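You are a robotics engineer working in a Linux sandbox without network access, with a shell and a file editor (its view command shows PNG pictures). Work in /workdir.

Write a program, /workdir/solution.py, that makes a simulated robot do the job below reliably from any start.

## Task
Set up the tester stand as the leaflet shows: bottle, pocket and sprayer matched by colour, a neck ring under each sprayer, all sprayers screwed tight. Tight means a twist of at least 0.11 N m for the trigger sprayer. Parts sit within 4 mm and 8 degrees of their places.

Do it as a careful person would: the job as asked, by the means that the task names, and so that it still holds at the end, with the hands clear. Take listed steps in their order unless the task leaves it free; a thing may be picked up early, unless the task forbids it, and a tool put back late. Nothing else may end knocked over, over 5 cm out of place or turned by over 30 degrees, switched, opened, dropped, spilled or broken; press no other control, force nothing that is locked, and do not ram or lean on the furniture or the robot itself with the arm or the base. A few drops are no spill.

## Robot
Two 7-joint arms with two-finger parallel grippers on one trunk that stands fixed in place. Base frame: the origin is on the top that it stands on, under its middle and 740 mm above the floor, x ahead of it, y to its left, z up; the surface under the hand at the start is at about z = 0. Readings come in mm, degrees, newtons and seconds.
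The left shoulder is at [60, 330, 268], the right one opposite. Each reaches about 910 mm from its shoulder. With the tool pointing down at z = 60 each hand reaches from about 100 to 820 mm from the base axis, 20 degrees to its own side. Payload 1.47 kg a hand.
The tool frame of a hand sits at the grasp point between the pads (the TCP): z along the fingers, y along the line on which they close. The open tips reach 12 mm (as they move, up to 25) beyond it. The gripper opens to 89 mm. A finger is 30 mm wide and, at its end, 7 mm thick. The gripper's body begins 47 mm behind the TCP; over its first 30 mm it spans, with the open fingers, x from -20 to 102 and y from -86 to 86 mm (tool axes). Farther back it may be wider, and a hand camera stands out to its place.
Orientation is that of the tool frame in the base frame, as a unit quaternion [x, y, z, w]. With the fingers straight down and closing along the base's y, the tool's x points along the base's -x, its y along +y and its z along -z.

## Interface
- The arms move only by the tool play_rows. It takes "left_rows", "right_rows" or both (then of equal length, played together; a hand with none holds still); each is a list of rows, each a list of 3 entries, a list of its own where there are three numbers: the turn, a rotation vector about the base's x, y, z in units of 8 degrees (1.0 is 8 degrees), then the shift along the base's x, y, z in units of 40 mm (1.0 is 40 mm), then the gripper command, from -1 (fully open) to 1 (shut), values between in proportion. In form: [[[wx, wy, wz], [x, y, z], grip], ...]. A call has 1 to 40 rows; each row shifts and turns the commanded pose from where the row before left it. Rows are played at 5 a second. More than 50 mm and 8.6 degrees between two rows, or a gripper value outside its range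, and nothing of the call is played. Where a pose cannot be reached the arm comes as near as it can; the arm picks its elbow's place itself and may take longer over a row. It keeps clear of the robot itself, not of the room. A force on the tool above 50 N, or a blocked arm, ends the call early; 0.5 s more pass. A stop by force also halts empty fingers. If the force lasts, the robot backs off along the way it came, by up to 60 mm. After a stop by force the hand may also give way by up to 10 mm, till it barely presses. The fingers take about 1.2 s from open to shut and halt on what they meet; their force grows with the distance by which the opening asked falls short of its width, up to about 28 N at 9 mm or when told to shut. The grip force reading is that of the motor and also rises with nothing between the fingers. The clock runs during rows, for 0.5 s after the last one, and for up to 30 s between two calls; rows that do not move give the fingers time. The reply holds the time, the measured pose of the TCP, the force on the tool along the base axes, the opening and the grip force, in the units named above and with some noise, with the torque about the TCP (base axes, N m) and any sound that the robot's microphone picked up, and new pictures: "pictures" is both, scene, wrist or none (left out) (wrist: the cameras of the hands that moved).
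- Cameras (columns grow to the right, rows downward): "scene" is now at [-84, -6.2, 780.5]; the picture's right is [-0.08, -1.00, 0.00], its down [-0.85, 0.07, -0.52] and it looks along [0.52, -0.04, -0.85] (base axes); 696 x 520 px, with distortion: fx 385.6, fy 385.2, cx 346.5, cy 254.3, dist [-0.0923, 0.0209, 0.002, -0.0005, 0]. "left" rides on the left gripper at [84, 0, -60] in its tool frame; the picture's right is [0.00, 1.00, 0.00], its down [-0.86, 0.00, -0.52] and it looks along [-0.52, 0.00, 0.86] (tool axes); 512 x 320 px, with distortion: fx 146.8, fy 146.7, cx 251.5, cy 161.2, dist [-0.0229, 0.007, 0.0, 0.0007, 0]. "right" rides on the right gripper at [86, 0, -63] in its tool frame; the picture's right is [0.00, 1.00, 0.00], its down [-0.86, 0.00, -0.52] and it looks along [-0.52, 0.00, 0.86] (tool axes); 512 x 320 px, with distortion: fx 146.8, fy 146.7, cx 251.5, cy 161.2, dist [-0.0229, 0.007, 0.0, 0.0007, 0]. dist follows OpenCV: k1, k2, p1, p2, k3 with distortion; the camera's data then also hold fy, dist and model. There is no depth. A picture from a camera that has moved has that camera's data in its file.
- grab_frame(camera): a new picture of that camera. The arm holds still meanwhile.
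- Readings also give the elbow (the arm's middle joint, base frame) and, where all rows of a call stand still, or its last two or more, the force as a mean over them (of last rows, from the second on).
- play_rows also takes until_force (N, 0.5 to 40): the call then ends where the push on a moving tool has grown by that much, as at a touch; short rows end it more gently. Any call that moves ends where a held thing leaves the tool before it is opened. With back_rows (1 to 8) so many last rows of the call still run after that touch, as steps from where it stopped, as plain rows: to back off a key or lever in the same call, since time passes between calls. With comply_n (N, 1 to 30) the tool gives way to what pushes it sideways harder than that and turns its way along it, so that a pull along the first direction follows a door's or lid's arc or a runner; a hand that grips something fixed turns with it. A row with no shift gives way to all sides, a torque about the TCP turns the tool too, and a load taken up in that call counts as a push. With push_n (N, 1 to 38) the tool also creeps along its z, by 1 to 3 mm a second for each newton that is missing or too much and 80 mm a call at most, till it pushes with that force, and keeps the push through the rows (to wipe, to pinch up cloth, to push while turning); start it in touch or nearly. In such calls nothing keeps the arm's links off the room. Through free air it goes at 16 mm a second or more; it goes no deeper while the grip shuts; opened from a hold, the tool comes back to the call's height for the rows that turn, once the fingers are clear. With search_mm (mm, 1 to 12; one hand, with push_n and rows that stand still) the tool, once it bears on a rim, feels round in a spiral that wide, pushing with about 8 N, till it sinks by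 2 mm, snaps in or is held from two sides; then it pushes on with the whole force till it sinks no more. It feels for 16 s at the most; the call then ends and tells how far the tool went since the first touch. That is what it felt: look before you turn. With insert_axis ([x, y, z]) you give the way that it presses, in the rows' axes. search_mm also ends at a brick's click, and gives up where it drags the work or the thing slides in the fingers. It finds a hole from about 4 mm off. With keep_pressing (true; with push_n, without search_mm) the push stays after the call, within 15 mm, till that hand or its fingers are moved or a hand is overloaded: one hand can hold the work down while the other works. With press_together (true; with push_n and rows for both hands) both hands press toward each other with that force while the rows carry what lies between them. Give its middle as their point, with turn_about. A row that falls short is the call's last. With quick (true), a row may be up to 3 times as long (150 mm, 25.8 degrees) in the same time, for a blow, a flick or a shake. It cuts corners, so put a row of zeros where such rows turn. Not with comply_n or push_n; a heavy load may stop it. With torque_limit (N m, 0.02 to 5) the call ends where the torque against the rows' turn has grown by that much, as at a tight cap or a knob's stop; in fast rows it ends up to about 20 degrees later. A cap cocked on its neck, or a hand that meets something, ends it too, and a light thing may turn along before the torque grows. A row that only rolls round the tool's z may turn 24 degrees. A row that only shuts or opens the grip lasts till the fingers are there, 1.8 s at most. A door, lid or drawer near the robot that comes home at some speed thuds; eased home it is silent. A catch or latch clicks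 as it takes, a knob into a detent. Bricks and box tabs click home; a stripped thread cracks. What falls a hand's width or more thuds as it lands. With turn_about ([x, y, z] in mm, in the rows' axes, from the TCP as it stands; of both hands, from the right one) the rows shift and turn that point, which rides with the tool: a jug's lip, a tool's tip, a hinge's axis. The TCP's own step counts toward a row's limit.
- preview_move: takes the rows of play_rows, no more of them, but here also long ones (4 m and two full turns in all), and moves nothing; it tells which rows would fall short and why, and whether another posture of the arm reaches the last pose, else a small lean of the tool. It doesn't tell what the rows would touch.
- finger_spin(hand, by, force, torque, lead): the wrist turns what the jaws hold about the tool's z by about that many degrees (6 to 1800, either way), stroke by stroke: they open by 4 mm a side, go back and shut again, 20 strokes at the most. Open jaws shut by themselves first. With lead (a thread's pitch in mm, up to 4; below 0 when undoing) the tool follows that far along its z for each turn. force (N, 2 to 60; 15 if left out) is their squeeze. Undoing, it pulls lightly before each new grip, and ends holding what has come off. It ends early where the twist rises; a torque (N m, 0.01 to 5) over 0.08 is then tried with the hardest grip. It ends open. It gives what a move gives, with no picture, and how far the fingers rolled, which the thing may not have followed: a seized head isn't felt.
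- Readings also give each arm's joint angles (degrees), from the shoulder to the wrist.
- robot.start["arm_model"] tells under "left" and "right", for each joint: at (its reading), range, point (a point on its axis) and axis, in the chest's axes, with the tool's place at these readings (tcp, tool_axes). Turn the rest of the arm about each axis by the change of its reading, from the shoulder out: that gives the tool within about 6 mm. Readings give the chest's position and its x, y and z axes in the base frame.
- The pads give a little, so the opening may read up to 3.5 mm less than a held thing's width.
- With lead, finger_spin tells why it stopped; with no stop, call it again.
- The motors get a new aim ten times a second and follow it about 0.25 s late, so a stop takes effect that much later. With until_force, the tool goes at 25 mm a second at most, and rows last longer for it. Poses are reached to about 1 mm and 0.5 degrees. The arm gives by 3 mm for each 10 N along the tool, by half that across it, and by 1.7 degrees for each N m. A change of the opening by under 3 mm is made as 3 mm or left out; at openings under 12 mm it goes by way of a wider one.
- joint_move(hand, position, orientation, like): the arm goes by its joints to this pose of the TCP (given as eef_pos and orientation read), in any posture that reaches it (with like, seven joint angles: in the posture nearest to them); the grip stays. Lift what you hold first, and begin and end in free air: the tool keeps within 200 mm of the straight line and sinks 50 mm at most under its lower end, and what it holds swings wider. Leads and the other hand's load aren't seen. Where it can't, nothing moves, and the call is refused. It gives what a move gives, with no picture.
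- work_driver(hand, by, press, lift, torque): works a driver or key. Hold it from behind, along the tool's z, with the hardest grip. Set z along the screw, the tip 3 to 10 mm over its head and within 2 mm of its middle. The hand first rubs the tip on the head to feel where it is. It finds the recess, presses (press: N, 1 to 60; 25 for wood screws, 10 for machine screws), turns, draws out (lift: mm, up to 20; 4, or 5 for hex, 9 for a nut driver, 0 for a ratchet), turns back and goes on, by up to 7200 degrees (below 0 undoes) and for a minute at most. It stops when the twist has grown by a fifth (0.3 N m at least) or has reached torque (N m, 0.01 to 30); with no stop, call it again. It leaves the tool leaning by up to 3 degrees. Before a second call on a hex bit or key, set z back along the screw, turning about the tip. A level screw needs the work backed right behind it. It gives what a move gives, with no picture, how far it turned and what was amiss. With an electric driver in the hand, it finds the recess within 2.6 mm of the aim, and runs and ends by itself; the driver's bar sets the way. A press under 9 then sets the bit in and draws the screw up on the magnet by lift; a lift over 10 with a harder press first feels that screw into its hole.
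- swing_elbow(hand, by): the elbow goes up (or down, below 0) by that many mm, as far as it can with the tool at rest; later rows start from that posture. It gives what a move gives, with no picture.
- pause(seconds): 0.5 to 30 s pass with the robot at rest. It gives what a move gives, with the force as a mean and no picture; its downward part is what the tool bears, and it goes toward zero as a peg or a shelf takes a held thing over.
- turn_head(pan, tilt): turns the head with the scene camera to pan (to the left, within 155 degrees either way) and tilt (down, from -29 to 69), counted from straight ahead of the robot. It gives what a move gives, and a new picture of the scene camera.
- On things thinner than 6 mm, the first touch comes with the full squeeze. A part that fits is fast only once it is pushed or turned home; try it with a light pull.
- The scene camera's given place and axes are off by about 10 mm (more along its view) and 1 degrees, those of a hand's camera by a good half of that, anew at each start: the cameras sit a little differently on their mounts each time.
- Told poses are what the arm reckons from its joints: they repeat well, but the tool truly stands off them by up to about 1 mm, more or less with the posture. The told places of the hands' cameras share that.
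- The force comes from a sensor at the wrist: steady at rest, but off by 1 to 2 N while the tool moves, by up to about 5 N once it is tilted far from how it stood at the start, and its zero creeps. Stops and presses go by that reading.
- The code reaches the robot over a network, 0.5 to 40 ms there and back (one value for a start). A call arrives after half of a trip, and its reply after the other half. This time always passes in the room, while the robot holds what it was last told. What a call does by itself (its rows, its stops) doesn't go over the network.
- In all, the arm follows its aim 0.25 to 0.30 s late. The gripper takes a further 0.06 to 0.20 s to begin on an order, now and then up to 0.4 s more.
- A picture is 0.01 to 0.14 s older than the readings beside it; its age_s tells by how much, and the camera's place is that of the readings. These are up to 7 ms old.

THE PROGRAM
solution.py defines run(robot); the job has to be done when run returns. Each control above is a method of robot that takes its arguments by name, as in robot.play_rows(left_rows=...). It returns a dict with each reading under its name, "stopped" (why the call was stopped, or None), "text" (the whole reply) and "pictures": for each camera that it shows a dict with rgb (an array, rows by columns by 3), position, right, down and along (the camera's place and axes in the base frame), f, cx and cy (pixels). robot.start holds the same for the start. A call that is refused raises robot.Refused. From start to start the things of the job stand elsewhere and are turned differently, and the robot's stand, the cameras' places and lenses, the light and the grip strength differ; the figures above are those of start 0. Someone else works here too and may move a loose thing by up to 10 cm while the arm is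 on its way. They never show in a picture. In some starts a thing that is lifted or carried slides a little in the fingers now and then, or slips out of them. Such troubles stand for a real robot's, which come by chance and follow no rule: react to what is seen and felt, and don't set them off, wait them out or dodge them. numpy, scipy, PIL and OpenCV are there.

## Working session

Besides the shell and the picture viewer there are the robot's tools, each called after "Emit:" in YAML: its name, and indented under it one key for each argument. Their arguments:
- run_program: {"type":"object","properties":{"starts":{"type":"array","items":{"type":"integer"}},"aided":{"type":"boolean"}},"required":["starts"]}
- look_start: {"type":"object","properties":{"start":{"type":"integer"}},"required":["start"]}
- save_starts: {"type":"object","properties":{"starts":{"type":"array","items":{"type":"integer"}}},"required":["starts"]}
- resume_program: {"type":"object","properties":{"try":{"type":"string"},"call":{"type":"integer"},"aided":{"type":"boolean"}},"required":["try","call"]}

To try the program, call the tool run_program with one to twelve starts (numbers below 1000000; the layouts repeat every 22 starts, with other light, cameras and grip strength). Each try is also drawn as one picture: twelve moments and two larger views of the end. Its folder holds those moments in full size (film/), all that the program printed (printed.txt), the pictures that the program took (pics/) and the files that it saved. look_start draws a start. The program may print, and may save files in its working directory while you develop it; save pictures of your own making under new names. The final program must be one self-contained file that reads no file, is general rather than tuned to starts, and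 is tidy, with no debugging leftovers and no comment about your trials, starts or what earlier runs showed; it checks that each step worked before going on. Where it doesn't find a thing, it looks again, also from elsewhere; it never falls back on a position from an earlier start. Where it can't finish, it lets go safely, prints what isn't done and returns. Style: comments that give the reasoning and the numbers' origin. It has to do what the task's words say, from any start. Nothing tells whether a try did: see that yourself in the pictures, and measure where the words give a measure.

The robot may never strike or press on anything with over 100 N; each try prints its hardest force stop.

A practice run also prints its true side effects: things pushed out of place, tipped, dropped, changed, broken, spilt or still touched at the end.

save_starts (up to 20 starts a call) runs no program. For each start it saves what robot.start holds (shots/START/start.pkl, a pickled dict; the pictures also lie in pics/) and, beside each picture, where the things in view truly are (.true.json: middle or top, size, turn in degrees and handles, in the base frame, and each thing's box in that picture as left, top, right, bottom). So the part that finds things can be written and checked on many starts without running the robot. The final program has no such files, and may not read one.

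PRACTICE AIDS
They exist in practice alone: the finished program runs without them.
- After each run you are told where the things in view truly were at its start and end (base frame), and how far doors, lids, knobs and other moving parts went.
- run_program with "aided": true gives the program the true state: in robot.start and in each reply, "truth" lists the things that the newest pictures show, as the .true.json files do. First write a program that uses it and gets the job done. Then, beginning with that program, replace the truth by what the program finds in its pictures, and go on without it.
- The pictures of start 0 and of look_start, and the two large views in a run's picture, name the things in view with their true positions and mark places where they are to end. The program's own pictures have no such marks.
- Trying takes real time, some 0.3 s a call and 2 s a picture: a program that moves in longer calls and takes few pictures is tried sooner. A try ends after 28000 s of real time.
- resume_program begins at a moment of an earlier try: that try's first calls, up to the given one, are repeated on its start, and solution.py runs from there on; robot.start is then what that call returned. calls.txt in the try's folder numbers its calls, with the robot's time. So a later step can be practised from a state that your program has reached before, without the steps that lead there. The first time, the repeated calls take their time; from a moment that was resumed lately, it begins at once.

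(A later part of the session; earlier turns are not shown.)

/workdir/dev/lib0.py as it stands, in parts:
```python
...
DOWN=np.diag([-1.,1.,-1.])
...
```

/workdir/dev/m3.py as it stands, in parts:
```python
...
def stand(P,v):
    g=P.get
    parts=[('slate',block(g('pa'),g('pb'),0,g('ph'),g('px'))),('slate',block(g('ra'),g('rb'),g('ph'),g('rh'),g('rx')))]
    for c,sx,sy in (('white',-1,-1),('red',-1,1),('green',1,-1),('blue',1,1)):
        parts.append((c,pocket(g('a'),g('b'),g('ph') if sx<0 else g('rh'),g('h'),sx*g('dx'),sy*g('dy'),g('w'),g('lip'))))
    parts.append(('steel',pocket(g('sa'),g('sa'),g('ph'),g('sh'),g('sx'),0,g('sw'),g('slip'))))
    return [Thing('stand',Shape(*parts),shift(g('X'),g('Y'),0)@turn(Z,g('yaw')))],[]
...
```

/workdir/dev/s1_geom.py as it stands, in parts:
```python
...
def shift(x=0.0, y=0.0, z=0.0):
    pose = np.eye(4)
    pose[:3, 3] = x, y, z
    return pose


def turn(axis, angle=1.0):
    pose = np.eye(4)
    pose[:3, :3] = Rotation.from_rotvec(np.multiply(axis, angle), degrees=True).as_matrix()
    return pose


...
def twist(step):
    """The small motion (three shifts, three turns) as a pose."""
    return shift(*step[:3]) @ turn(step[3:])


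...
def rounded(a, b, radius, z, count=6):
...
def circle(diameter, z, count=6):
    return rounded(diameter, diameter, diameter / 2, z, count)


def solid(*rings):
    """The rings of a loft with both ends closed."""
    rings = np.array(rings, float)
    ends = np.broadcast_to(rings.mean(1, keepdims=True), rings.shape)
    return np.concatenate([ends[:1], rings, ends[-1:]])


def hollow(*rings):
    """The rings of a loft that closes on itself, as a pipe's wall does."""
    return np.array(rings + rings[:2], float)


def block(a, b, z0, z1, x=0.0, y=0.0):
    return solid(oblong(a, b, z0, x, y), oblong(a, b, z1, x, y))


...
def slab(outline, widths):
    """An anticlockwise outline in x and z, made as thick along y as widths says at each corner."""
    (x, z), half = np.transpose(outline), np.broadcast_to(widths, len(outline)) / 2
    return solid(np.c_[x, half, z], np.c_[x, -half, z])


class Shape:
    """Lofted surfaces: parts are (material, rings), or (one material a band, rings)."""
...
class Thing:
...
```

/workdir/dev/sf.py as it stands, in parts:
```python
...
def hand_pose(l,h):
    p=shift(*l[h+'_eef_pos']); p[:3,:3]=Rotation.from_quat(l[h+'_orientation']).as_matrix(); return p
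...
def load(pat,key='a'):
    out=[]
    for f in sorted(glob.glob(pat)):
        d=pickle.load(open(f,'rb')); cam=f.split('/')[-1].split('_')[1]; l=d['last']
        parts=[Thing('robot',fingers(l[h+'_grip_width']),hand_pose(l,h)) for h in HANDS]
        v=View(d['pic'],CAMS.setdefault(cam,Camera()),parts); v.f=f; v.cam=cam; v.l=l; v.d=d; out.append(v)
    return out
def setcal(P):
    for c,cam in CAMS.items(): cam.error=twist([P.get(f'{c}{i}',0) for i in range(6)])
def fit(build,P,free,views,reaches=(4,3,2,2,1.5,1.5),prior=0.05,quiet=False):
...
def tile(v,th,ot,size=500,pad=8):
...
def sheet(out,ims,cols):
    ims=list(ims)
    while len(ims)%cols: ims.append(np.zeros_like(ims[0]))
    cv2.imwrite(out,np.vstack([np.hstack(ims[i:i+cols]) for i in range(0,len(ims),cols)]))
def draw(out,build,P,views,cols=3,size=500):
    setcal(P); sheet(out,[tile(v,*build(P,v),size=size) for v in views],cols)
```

View /workdir/v/a.png

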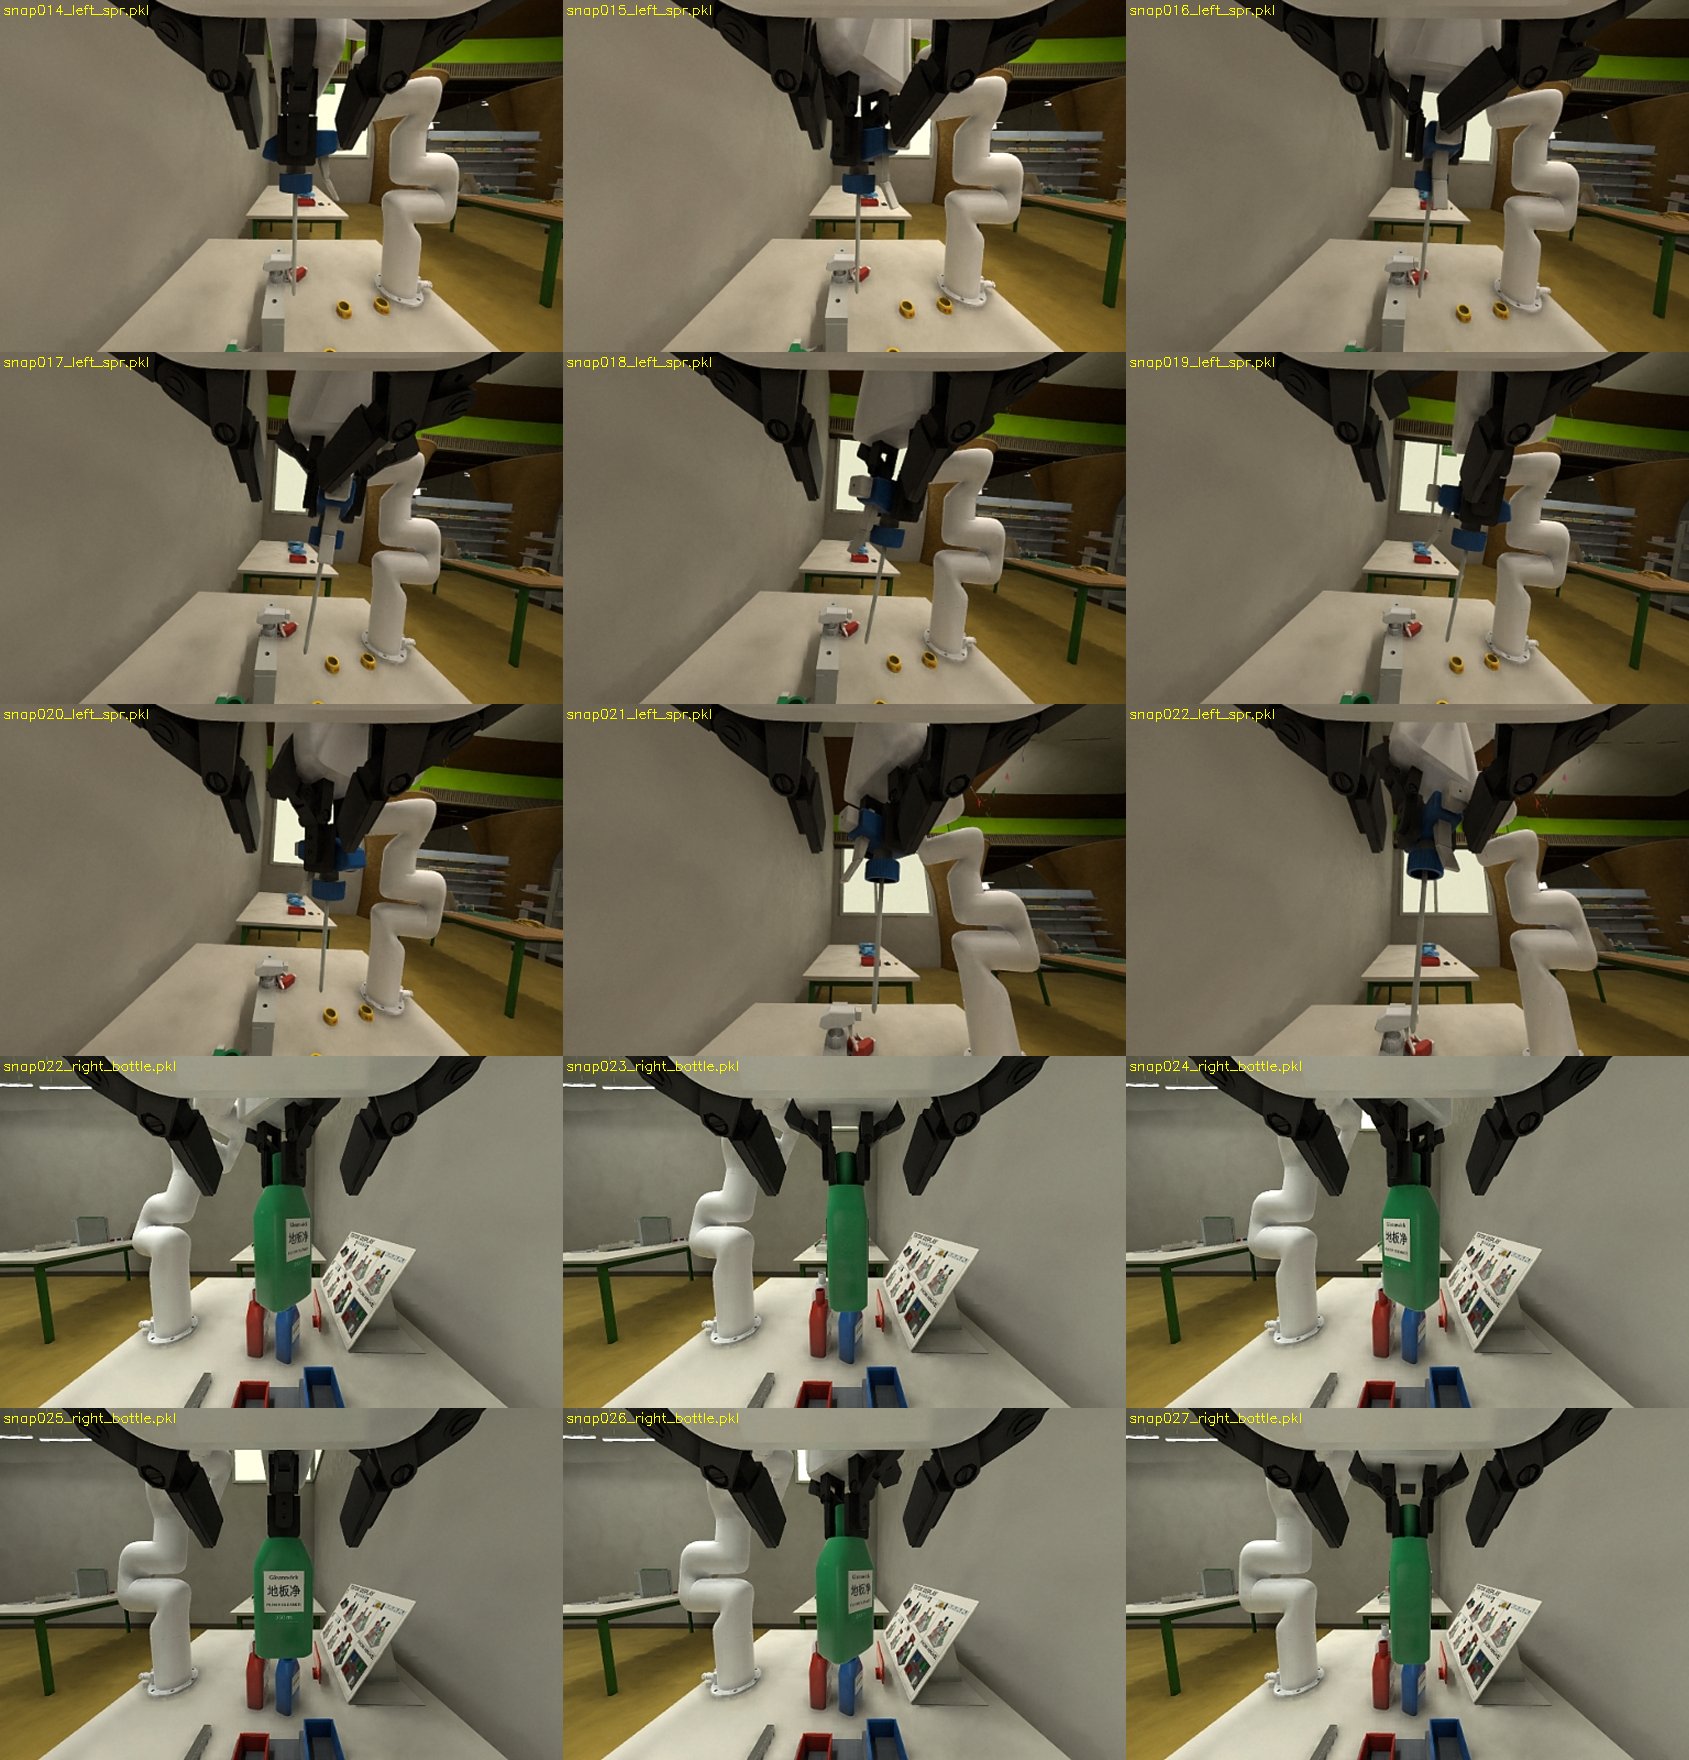

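```bash
cd /workdir/dev && cat > m4.py <<'EOF'
from sf import *
from m3 import stand
R5='/workdir/runs/005_start20/'
def bottle(P,c):
    g=P.get
    body=solid(rounded(g('ba')-3,g('bb')-3,g('br')-1,0),rounded(g('ba'),g('bb'),g('br'),3),rounded(g('ba'),g('bb'),g('br'),g('bz1')),rounded(g('bsa'),g('bsb'),g('bsr'),g('bz2')))
    neck=hollow(circle(g('bore'),g('bz2')),circle(g('neck'),g('bz2')),circle(g('neck'),g('bz3')),circle(g('bore'),g('bz3')))
    return Shape((c,body),(c,neck),('print',block(g('la'),g('bb')+0.4,g('lz0'),g('lz1'))))
def ring(P):
    g=P.get
    return Shape(('yellow',hollow(circle(g('ri0'),0),circle(g('ro0'),0),circle(g('ro1'),g('rz')),circle(g('ri1'),g('rz')))))
def sign(P):
    g=P.get
    return Shape(('red',block(g('ga'),g('gb'),g('gz0'),g('gz1'))),('red',block(g('gs'),g('gs'),0,g('gz0'))))
TR=dict(blue=(403,251,62),green=(350,547,48),red=(326,266,-100),white=(310,386,47))
RG=[(234,-126),(253,-256),(322,-137),(146,-267)]
def pl(x,y,yaw=0,z=0): return shift(x,y,z)@turn(Z,yaw)
def scene(P,v):
    th=stand(P,v)[0]
    for c,p in TR.items():
        if c=='green' and int(v.f.split('snap')[1][:3])>19:
            g=P.get
            th.append(Thing('bottle',bottle(P,c),hand_pose(v.l,'left')@twist([g(f'h{i}',0) for i in range(6)])@DOWN@shift(0,0,-152)))
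        else: th.append(Thing('bottle',bottle(P,c),pl(*p)))
    th+=[Thing('ring',ring(P),pl(*p)) for p in RG]
    th.append(Thing('sign',sign(P),pl(494,357,-93)))
    th.append(Thing('post',Shape(('post',block(250,16,0,16))),pl(228,60,-101)))
    return th,[]
scene.perview=1
if __name__=='__main__':
    V=load(R5+'snap*')
    P=pickle.load(open('P20b.pkl','rb'))
    P.update(ba=64,bb=44,br=10,bz1=95,bsa=39,bsb=39,bsr=19,bz2=126,bore=18,neck=24,bz3=160,la=39,lz0=52,lz1=91,ri0=28,ri1=27,ro0=41,ro1=35,rz=18,ga=130,gb=4,gz0=25,gz1=89,gs=25)
    cal=[f'{c}{i}' for c in ('left','right') for i in range(6)]
    import time; t=time.time()
    P=fit(scene,P,cal+['X','Y','yaw']+[f'h{i}' for i in range(6)],V,(3,2,2))
    print(time.time()-t)
    pickle.dump(P,open('P20c.pkl','wb'))
    setcal(P)
    sheet('../v/a.png',[tile(V[i],[scene(P,V[i])[0][k]],[t for j,t in enumerate(scene(P,V[i])[0]) if j!=k],size=400) for i,k in ((22,2),(23,2),(25,2),(29,2),(19,2),(20,2),(16,9),(17,9),(18,9),(19,9),(10,5),(10,7))],4)
EOF
python m4.py
```

```text
rms 0.440 n 16477/28775 left0=10.17 left1=0.74 left2=1.28 left3=-0.32 left4=-0.13 left5=-0.27 right0=-3.44 right1=-1.14 right2=-9.21 right3=-0.17 right4=0.15 right5=0.20 X=400.36 Y=49.56 yaw=-0.02 h0=0.19 h1=-0.24 h2=-2.08 h3=-0.02 h4=-0.17 h5=-0.26
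20.029129028320312
```

View /workdir/v/a.png

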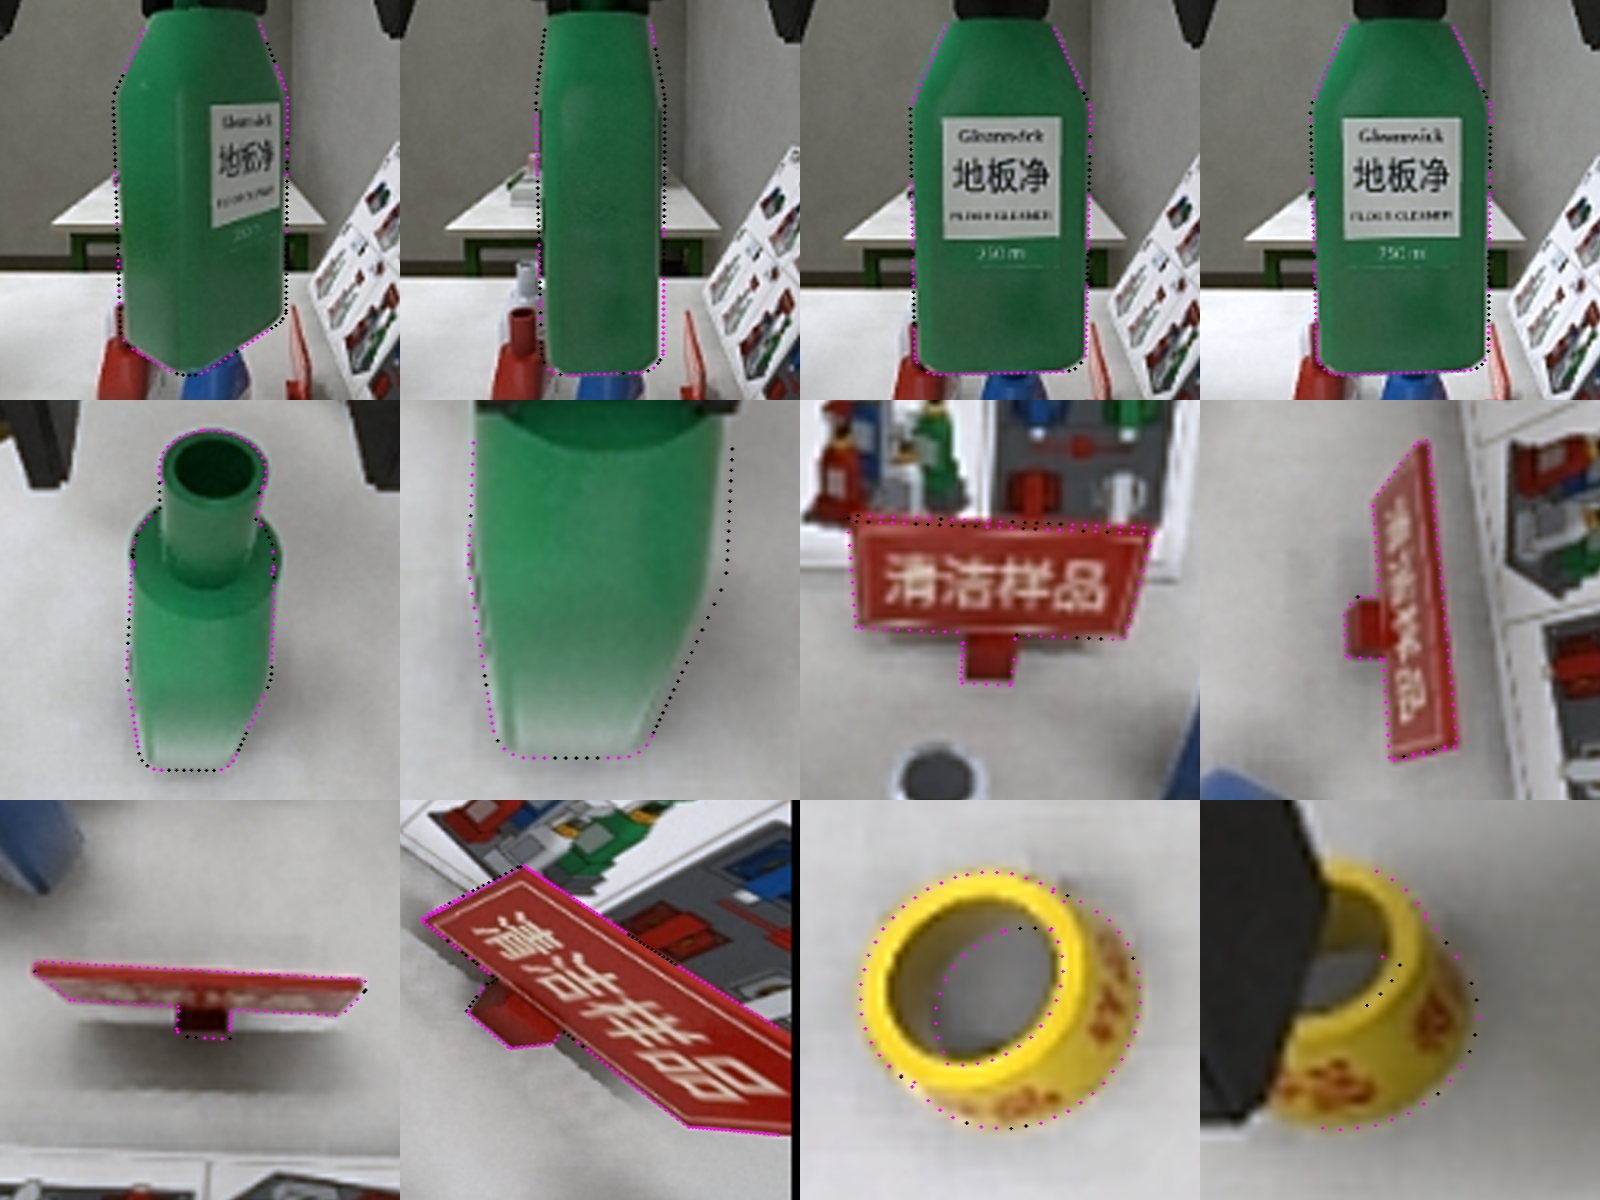

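```bash
cd /workdir/dev && python - <<'EOF'
import re
s=open('m4.py').read()
s=s.replace("""neck=hollow(circle(g('bore'),g('bz2')),circle(g('neck'),g('bz2')),circle(g('neck'),g('bz3')),circle(g('bore'),g('bz3')))
    return Shape((c,body),(c,neck),""","""neck=solid(circle(g('neck'),g('bz2')),circle(g('neck'),g('bz3')),circle(g('bore'),g('bz3')))
    return Shape((c,body),([c,c,c,'dark'],neck),""")
s=s.replace("block(g('la'),g('bb')+0.4,","block(g('la'),g('lb'),")
s=s[:s.index("    import time")]+"""    P.update(pickle.load(open('P20c.pkl','rb'))); P.update(lb=43,bb=42,bsa=42,bsb=42,bsr=20.9,ri0=36,ri1=28)
    base=cal+['X','Y','yaw']+[f'h{i}' for i in range(6)]
    P=fit(scene,P,base+'ba bb br bz1 bsa bsb bsr bz2 bore neck bz3 ri1 ro0 ro1 rz ga gb gz0 gz1 gs dx dy pa pb a b w h lip ra rb rx sa sh sw slip'.split(),V,(2,2,1.5,1.5),prior=0.5)
    pickle.dump(P,open('P20d.pkl','wb'))
    setcal(P)
    sheet('../v/a.png',[tile(V[i],[scene(P,V[i])[0][k]],[t for j,t in enumerate(scene(P,V[i])[0]) if j!=k],size=400) for i,k in ((22,2),(23,2),(25,2),(17,4),(19,2),(20,2),(16,4),(18,4),(16,10),(4,10),(10,5),(10,7))],4)
"""
open('m4.py','w').write(s)
EOF
python m4.py
```

```text
rms 0.321 n 16536/29449 left0=10.19 left1=0.77 left2=1.46 left3=-0.34 left4=-0.14 left5=-0.26 right0=-3.18 right1=-0.42 right2=-8.66 right3=-0.03 right4=0.11 right5=0.22 X=400.44 Y=49.59 yaw=-0.06 h0=0.15 h1=0.30 h2=-1.93 h3=0.15 h4=-0.10 h5=-0.15 ba=63.40 bb=41.96 br=11.28 bz1=95.20 bsa=42.17 bsb=41.18 bsr=19.93 bz2=125.76 bore=17.91 neck=24.05 bz3=159.28 ri1=26.10 ro0=40.66 ro1=34.48 rz=18.12 ga=129.77 gb=4.67 gz0=24.79 gz1=89.12 gs=24.66 dx=57.92 dy=58.05 pa=195.15 pb=229.88 a=45.64 b=65.88 w=3.60 h=33.70 lip=3.88 ra=69.78 rb=208.06 rx=58.76 sa=17.45 sh=36.61 sw=3.32 slip=3.70
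```

View /workdir/v/a.png

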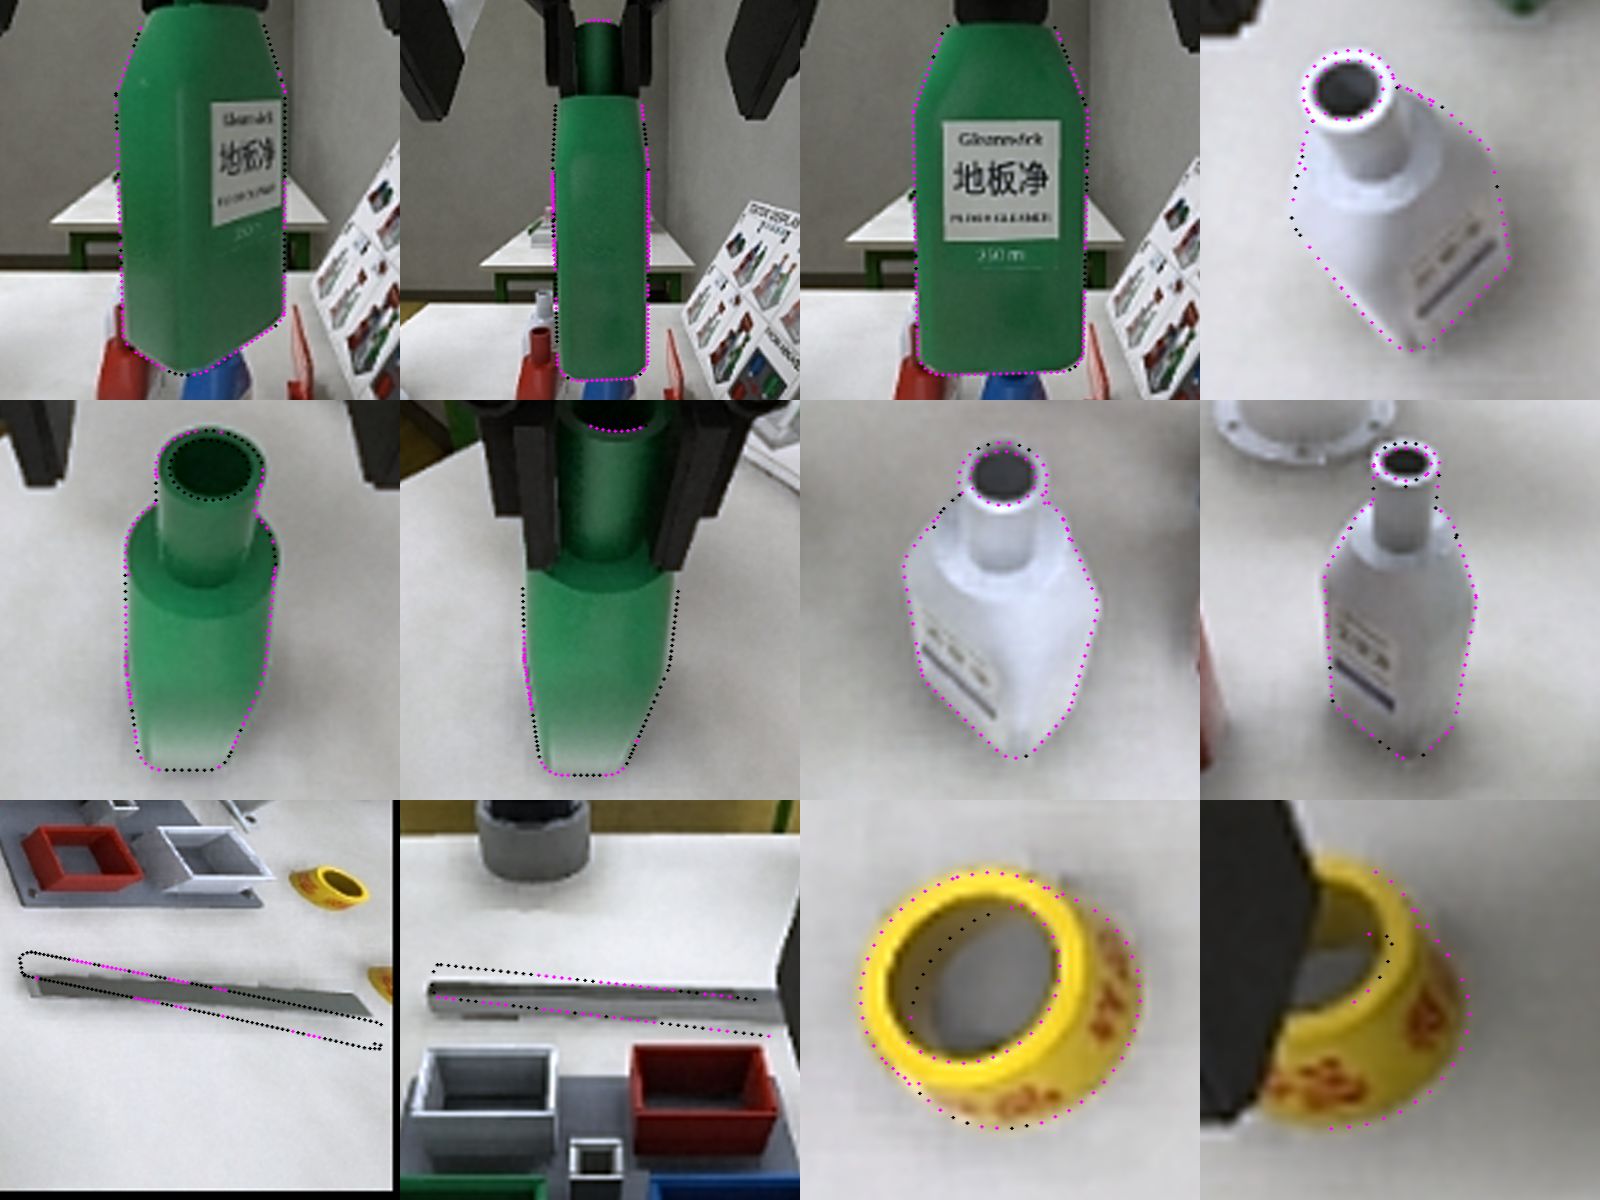

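```bash
cd /workdir/dev && cat > m5.py <<'EOF'
from sf import *
from m3 import stand
from m4 import pl
R='/workdir/runs/'
HEAD=[(-33,36),(-15,27),(19,26),(29,31),(26,42),(16,52),(-31,52),(-33,47)]
TRIG=[(-28,27),(-31,7),(-40,-11),(-36,-13),(-26,6),(-21,27)]
def sprayer(P,c):
    g=P.get
    head=slab([(x+g(f'hx{i}',0),z+g(f'hz{i}',0)) for i,(x,z) in enumerate(HEAD)],[g(f'hw{i}',26) for i in range(len(HEAD))])
    trig=slab([(x+g(f'tx{i}',0),z+g(f'tz{i}',0)) for i,(x,z) in enumerate(TRIG)],g('tw'))
    return Shape((c,head),(c,rod(g('cd'),0,g('cz'))),('white',rod(g('sd'),g('cz'),27,3)),('white',rod(g('td'),g('tz'),0,2)),('white',trig),
                 ('white',block(g('nl'),g('nw'),g('nz0'),g('nz1'),g('nx'))))
def rack(P):
    g=P.get; parts=[('steel',block(g('ka'),g('kb'),g('kz0'),g('kz1')))]
    for s in (1,-1):
        parts+=[('steel',block(g('kla'),g('klb'),g('kfz'),g('kz0'),0,s*g('kly'))),('steel',block(g('kfa'),g('kfb'),0,g('kfz'),0,s*g('kly')))]
    for y in (-90,-30,30,90): parts.append(('dark',rod(g('kh'),g('kz1')-1,g('kz1')+.05,3)+(0,y,0)))
    return Shape(*parts)
def tw(P,n): return twist([P.get(f'{n}{i}',0) for i in range(6)])
def scene(P,v):
    g=P.get; n=int(v.f.split('snap')[1][:3]); run=v.f.split('/')[-2][:3]
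    held=(run=='006' and n>=12) or (run=='007' and n>=8)
    th=[Thing('rack',rack(P),pl(g('KX'),g('KY'),g('Kyaw')))]
    th.append(Thing('sprayer',sprayer(P,'white'),pl(430,-220,0,124)@tw(P,'W')))
    th.append(Thing('sprayer',sprayer(P,'blue'),hand_pose(v.l,'right')@tw(P,'H'+run)@DOWN@shift(0,0,-52) if held else pl(430,-280,0,124)@tw(P,'B')))
    th.append(Thing('sprayer',sprayer(P,'red'),pl(392,-406,P['ry'],15)@turn(Z,180)@turn(Y,90)@turn(Z,P['rr'])@tw(P,'R')))
    return th,stand(P,v)[0]
scene.perview=1
if __name__=='__main__':
    V=load(R+'005_start20/snap00[789]*')+load(R+'007_start20/snap00[0-489]*')+load(R+'007_start20/snap01*')+load(R+'006_start20/snap01[1-5]*')
    P=pickle.load(open('P20d.pkl','rb'))
    P.update(tw=12,cd=31,cz=15,sd=18,td=4,tz=-110,nl=14,nw=14,nz0=34,nz1=49,nx=-40,ka=40,kb=250,kz0=116,kz1=124,kla=40,klb=10,kfz=4,kly=115,kfa=70,kfb=20,kh=10,KX=430,KY=-250,Kyaw=0,ry=-41,rr=-90)
    for i,v in enumerate(V): print(i,v.f[-36:])
    pickle.dump(P,open('P20e.pkl','wb'))
    setcal(P)
    def T(i,k):
        th,ot=scene(P,V[i]); return tile(V[i],[th[k]],[t for j,t in enumerate(th) if j!=k]+ot,size=400)
    sheet('../v/a.png',[T(i,k) for i,k in ((0,0),(1,0),(2,0),(5,0),(6,0),(7,0),(3,3),(4,3),(0,3),(6,2),(7,2),(9,2),(10,2),(11,2),(16,2),(17,2))],4)
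EOF
python m5.py
```

```text
0 s/005_start20/snap007_right_rack.pkl
1 s/005_start20/snap008_right_rack.pkl
2 s/005_start20/snap009_right_rack.pkl
3 ns/007_start20/snap000_right_red.pkl
4 ns/007_start20/snap001_right_red.pkl
5 s/007_start20/snap002_right_rack.pkl
6 s/007_start20/snap003_right_rack.pkl
7 s/007_start20/snap004_right_rack.pkl
8 07_start20/snap008_right_sprheld.pkl
9 7_start20/snap009_right_sprabove.pkl
10 uns/007_start20/snap010_left_spr.pkl
11 uns/007_start20/snap011_left_spr.pkl
12 uns/007_start20/snap012_left_spr.pkl
13 006_start20/snap011_right_sprpre.pkl
14 06_start20/snap012_right_sprheld.pkl
15 06_start20/snap013_right_sprheld.pkl
16 uns/006_start20/snap014_left_spr.pkl
17 uns/006_start20/snap015_left_spr.pkl
```

View /workdir/v/a.png

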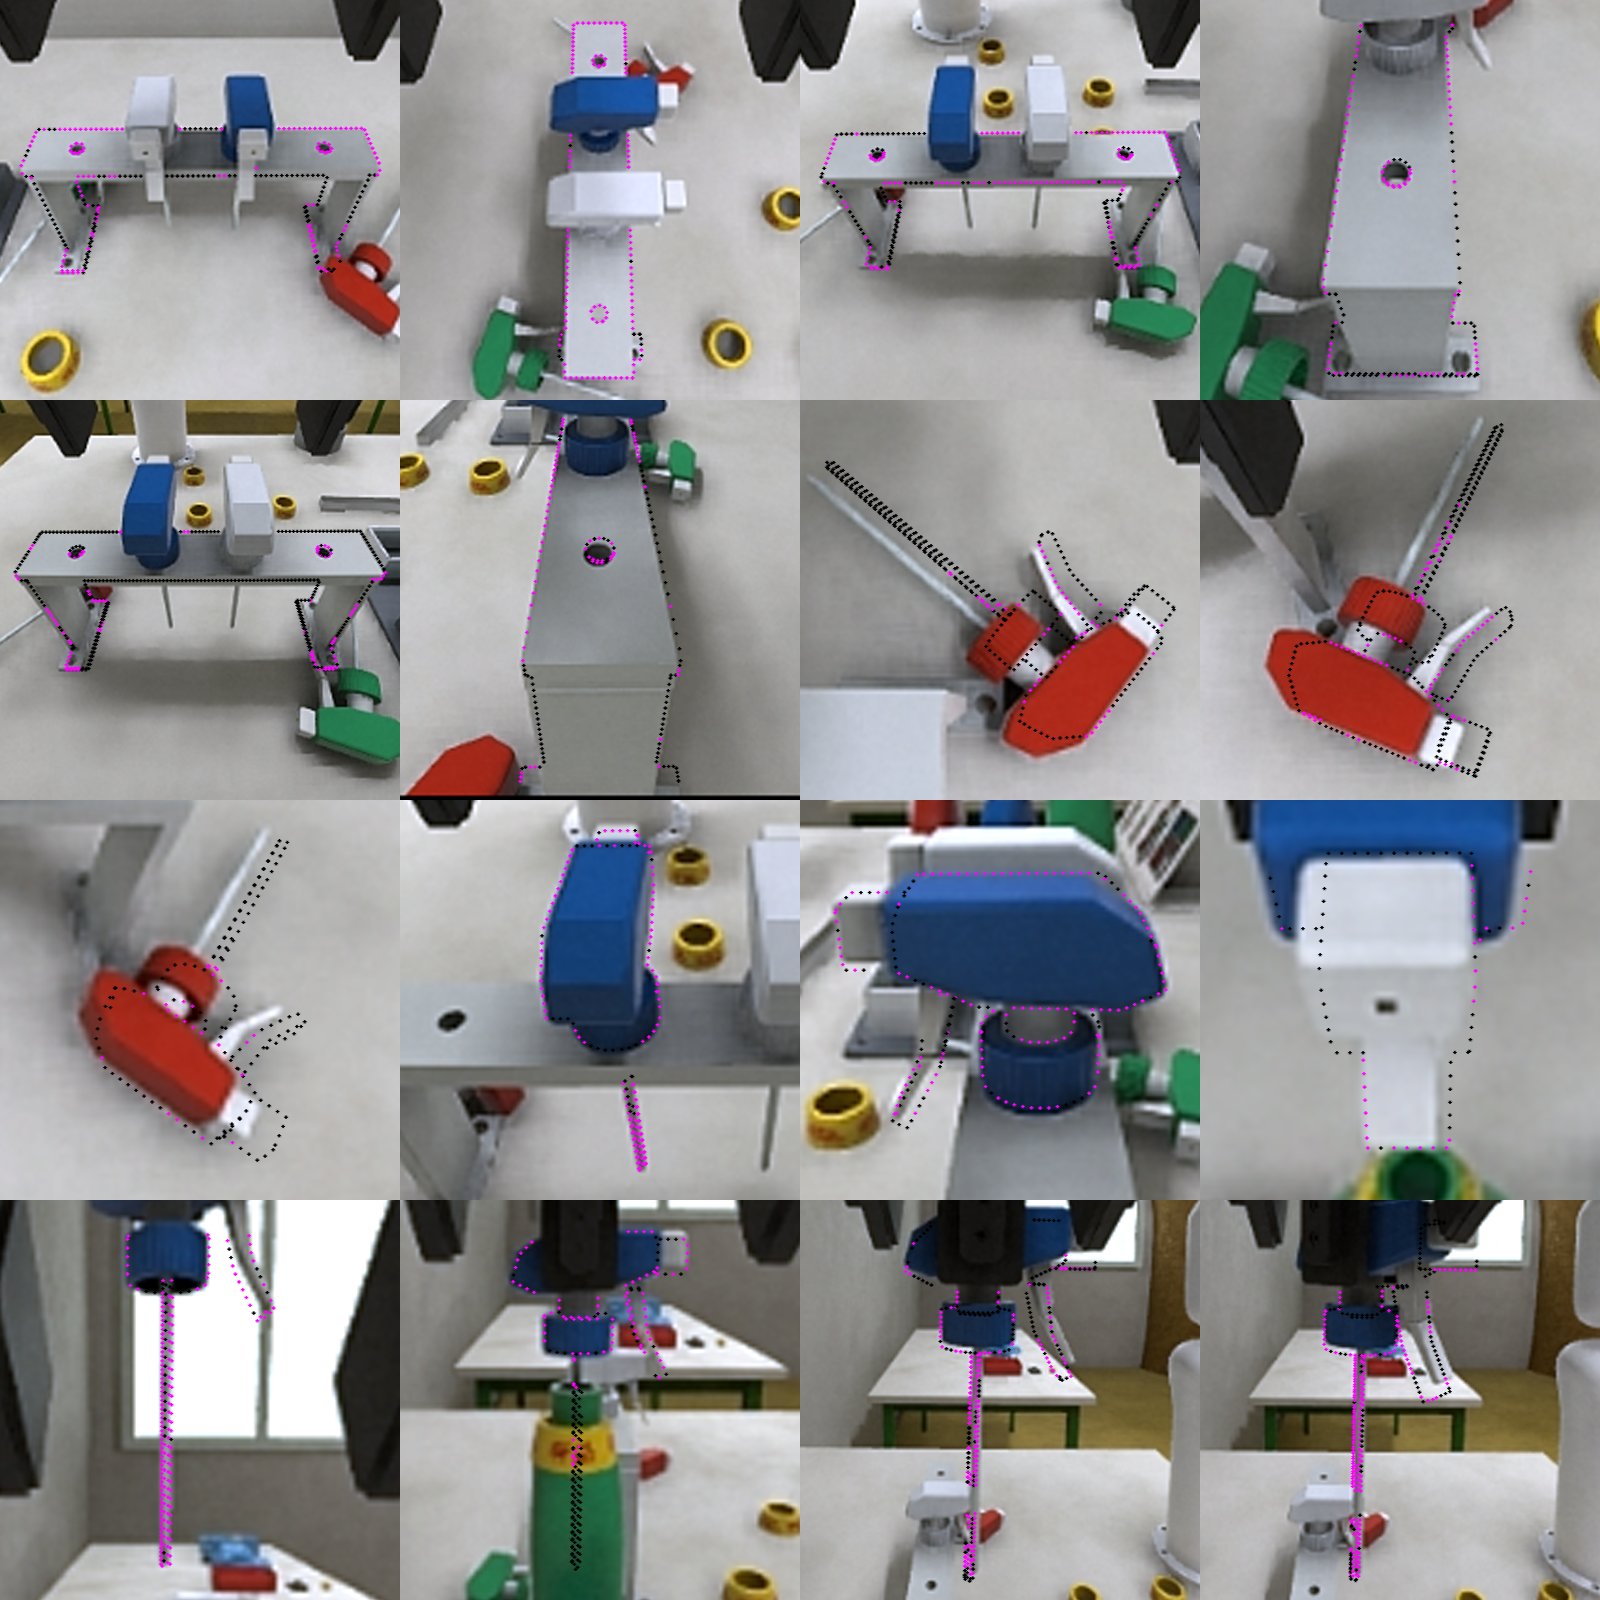

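```bash
cd /workdir/dev && cat > m6.py <<'EOF'
from m5 import *
V=load(R+'005_start20/snap00[789]*')+load(R+'007_start20/snap00[0-489]*')+load(R+'007_start20/snap010*')+load(R+'006_start20/snap01[1-5]*')
P=pickle.load(open('P20e.pkl','rb')); P['R0']=8
for i in range(8): P[f'hw{i}']=26
poses=[f'{n}{i}' for n in ('W','B','H006','H007','R') for i in range(6)]+['KX','KY','Kyaw']
P=fit(scene,P,poses,V,(6,4,3,2))
dims=[f'h{a}{i}' for a in 'xzw' for i in range(8)]+[f't{a}{i}' for a in 'xz' for i in range(6)]+'tw cd cz sd td tz nl nw nz0 nz1 nx ka kb kz0 kz1 kla klb kly kfa kfb kh'.split()
P=fit(scene,P,poses+dims,V,(3,2,2,1.5),prior=1)
pickle.dump(P,open('P20f.pkl','wb'))
print([(round(x+P[f'hx{i}'],1),round(z+P[f'hz{i}'],1),round(P[f'hw{i}'],1)) for i,(x,z) in enumerate(HEAD)])
print([(round(x+P[f'tx{i}'],1),round(z+P[f'tz{i}'],1)) for i,(x,z) in enumerate(TRIG)])
def T(i,k):
    th,ot=scene(P,V[i]); return tile(V[i],[th[k]],[t for j,t in enumerate(th) if j!=k]+ot,size=400)
sheet('../v/a.png',[T(i,k) for i,k in ((0,0),(5,0),(6,0),(7,0),(3,3),(4,3),(0,3),(6,2),(7,2),(9,2),(10,2),(14,2))],4)
EOF
python m6.py | sed 's/np.float64//g'
```

```text
rms 0.481 n 5172/9737 W0=-0.07 W1=-0.02 W2=0.55 W3=0.12 W4=0.21 W5=-0.76 B0=-0.89 B1=-0.17 B2=0.12 B3=-0.45 B4=0.40 B5=-0.07 H0060=-0.27 H0061=0.39 H0062=-3.51 H0063=0.02 H0064=0.91 H0065=1.72 H0070=-0.08 H0071=0.19 H0072=1.08 H0073=0.68 H0074=-0.06 H0075=2.00(±0.4) R0=9.25 R1=-1.76 R2=-0.99 R3=-0.15 R4=-0.38 R5=-5.84 KX=430.10 KY=-250.13 Kyaw=-0.29
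rms 0.317 n 5873/9650 W0=-0.09 W1=-0.01 W2=-0.01 W3=0.13 W4=0.10 W5=-0.70 B0=-0.57 B1=-0.14 B2=-0.61 B3=-0.26 B4=0.48 B5=-0.42 H0060=-0.36 H0061=-0.00 H0062=-3.33 H0063=-0.26 H0064=1.02 H0065=1.08 H0070=-0.06 H0071=0.21 H0072=0.75 H0073=0.04 H0074=-0.08 H0075=1.15 R0=9.26 R1=-1.54 R2=-1.77 R3=-0.59 R4=-0.39 R5=-5.10 KX=430.28 KY=-250.12 Kyaw=-0.12 hx0=-0.47 hx1=0.42(±0.4) hx2=0.17(±0.4) hx3=0.68 hx4=1.56 hx5=-1.88 hx6=-2.30 hx7=-1.23 hz0=-0.61 hz1=1.62 hz2=0.48 hz3=-0.52 hz4=0.32 hz5=0.70 hz6=0.89 hz7=0.17(±0.5) hw0=25.08 hw1=25.52(±0.3) hw2=25.32(±0.3) hw3=25.30(±0.3) hw4=24.63 hw5=24.78 hw6=24.98 hw7=24.94 tx0=-0.70 tx1=-1.01 tx2=-0.15 tx3=-2.18 tx4=-1.85 tx5=0.04 tz0=0.66 tz1=0.63(±0.4) tz2=1.17 tz3=2.03 tz4=1.21(±0.4) tz5=0.37(±0.3) tw=10.53 cd=31.58 cz=15.30 sd=18.13 td=4.19 tz=-108.72 nl=11.15 nw=15.51 nz0=37.05 nz1=51.59 nx=-40.84 ka=40.20 kb=249.68 kz0=110.32 kz1=122.56 kla=39.96 klb=13.97 kly=116.76 kfa=69.87 kfb=15.57 kh=9.69
[((-33.5), (35.4), (25.1)), ((-14.6), (28.6), (25.5)), ((19.2), (26.5), (25.3)), ((29.7), (30.5), (25.3)), ((27.6), (42.3), (24.6)), ((14.1), (52.7), (24.8)), ((-33.3), (52.9), (25.0)), ((-34.2), (47.2), (24.9))]
[((-28.7), (27.7)), ((-32.0), (7.6)), ((-40.1), (-9.8)), ((-38.2), (-11.0)), ((-27.9), (7.2)), ((-21.0), (27.4))]
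```

View /workdir/v/a.png

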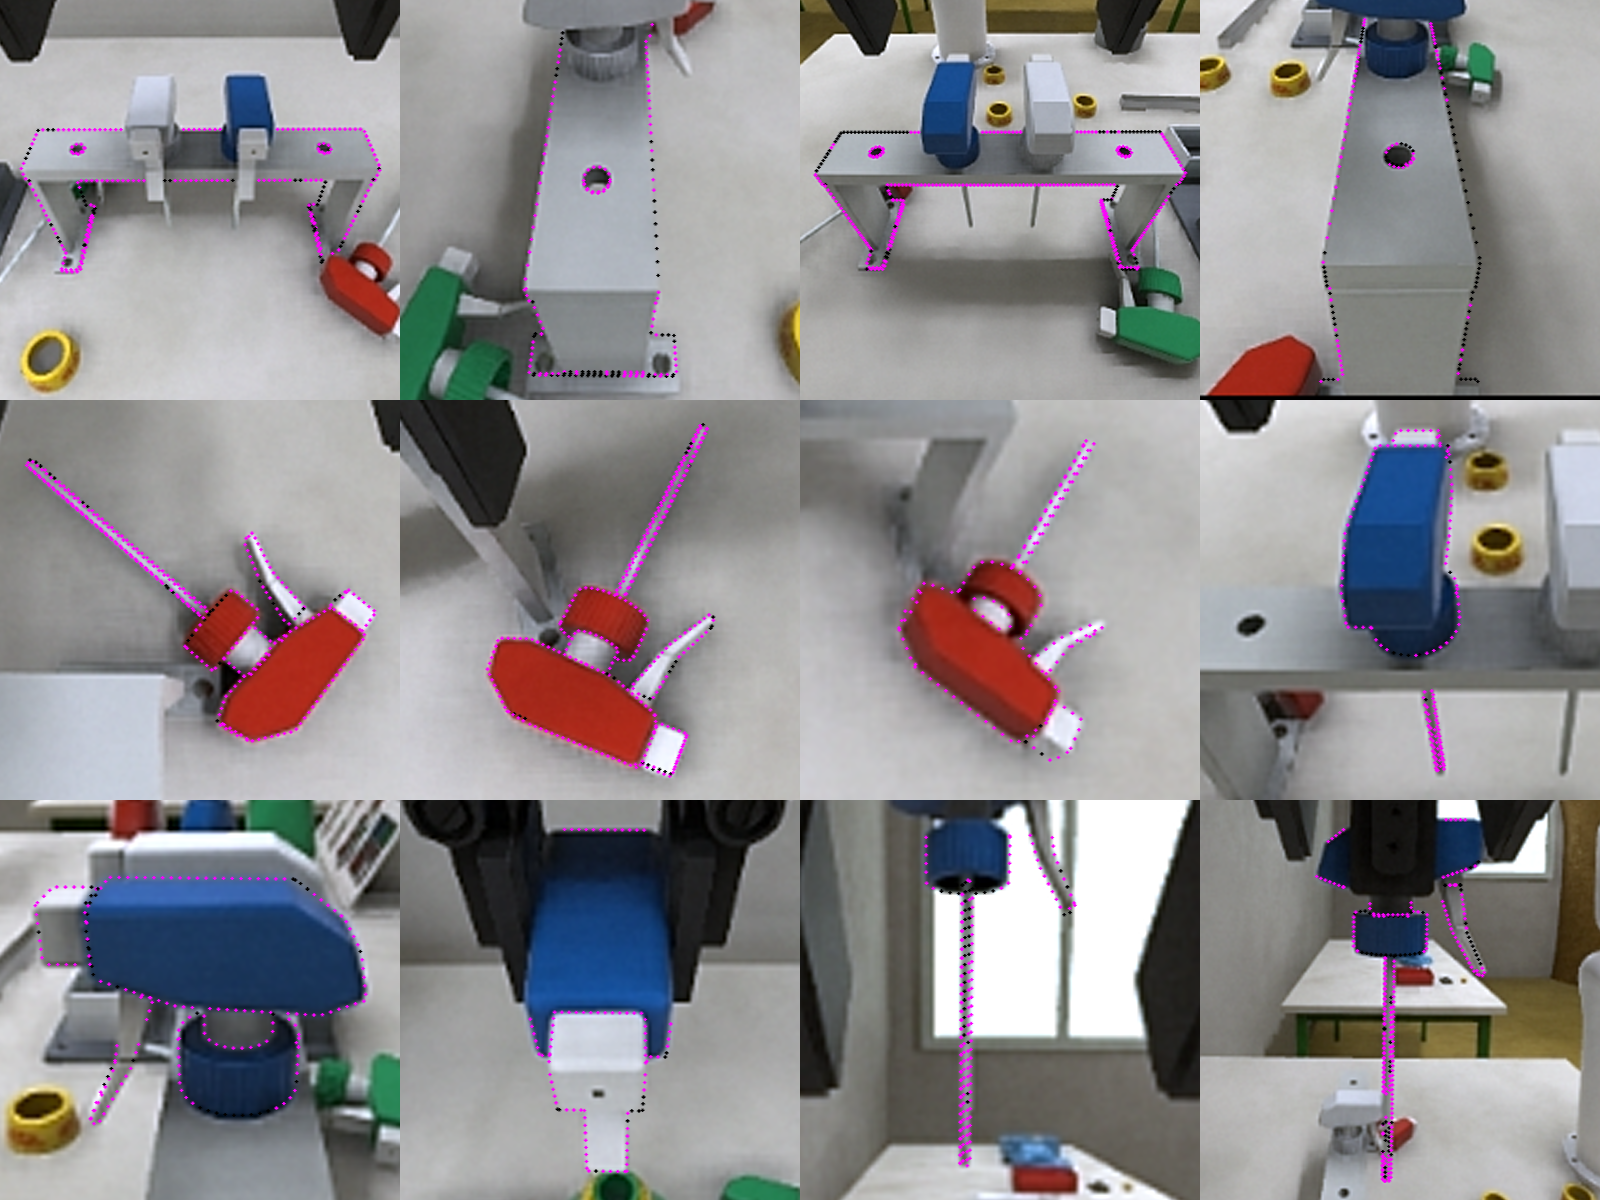

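```bash
cd /workdir/dev && cat > m7.py <<'EOF'
from sf import *
import json
from m4 import pl
V=load('/workdir/runs/005_start20/snap01[678]*')+load('/workdir/runs/005_start20/snap02[25]*')+load('/workdir/runs/005_start20/snap007*')
P=pickle.load(open('P20f.pkl','rb'))
def scene(P,v):
    g=P.get
    return [Thing('leaflet',Shape(('white',slab([(g('l0'),0),(g('l0')+3,0),(g('l1')+3,g('lz')),(g('l1'),g('lz'))],g('lw')))),pl(655,g('LY'),g('Lyaw')))],[]
P.update(l0=-96,l1=30,lz=265,lw=420,LY=459,Lyaw=-2)
P=fit(scene,P,'l0 l1 lz lw LY Lyaw'.split(),V,(10,8,6,4,3,2))
draw('../v/a.png',scene,P,V,size=500)
for s in range(22):
    for c in ('scene','left','right'):
        T=json.load(open(f'../shots/{s}/pics/000_{c}.true.json'))['things']
        L=[t for t in T if 'leaf' in t['name'] or t['size'][0]>300]
        if L: print(s,c,L[0]['name'],L[0]['centre'],L[0]['yaw'],L[0]['size']); break
    else: print(s,'none')
EOF
python m7.py
```

```text
rms 0.399 n 760/1111 l0=-93.45 l1=51.95 lz=265.95 lw=428.92(±0.4) LY=461.94 Lyaw=-2.48
0 none
1 scene leaflet [677.0, 350.0, 133.0] -92.0 [420.0, 193.0, 265.0]
2 none
3 scene leaflet [677.0, 302.0, 133.0] -90.0 [420.0, 193.0, 265.0]
4 scene leaflet [634.0, 677.0, 133.0] -98.0 [420.0, 193.0, 265.0]
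5 scene leaflet [670.0, 484.0, 133.0] -88.0 [420.0, 193.0, 265.0]
6 scene leaflet [537.0, 550.0, 133.0] -94.0 [420.0, 193.0, 265.0]
7 none
8 none
9 scene leaflet [651.0, 572.0, 133.0] -99.0 [420.0, 193.0, 265.0]
10 none
11 none
12 scene leaflet [674.0, 662.0, 133.0] -87.0 [420.0, 193.0, 265.0]
13 none
14 scene leaflet [676.0, 530.0, 133.0] -93.0 [420.0, 193.0, 265.0]
15 none
16 none
17 scene leaflet [659.0, 666.0, 133.0] -90.0 [420.0, 193.0, 265.0]
18 none
19 scene leaflet [587.0, 550.0, 133.0] -89.0 [420.0, 193.0, 265.0]
20 none
21 scene leaflet [670.0, 237.0, 133.0] -94.0 [420.0, 193.0, 265.0]
```

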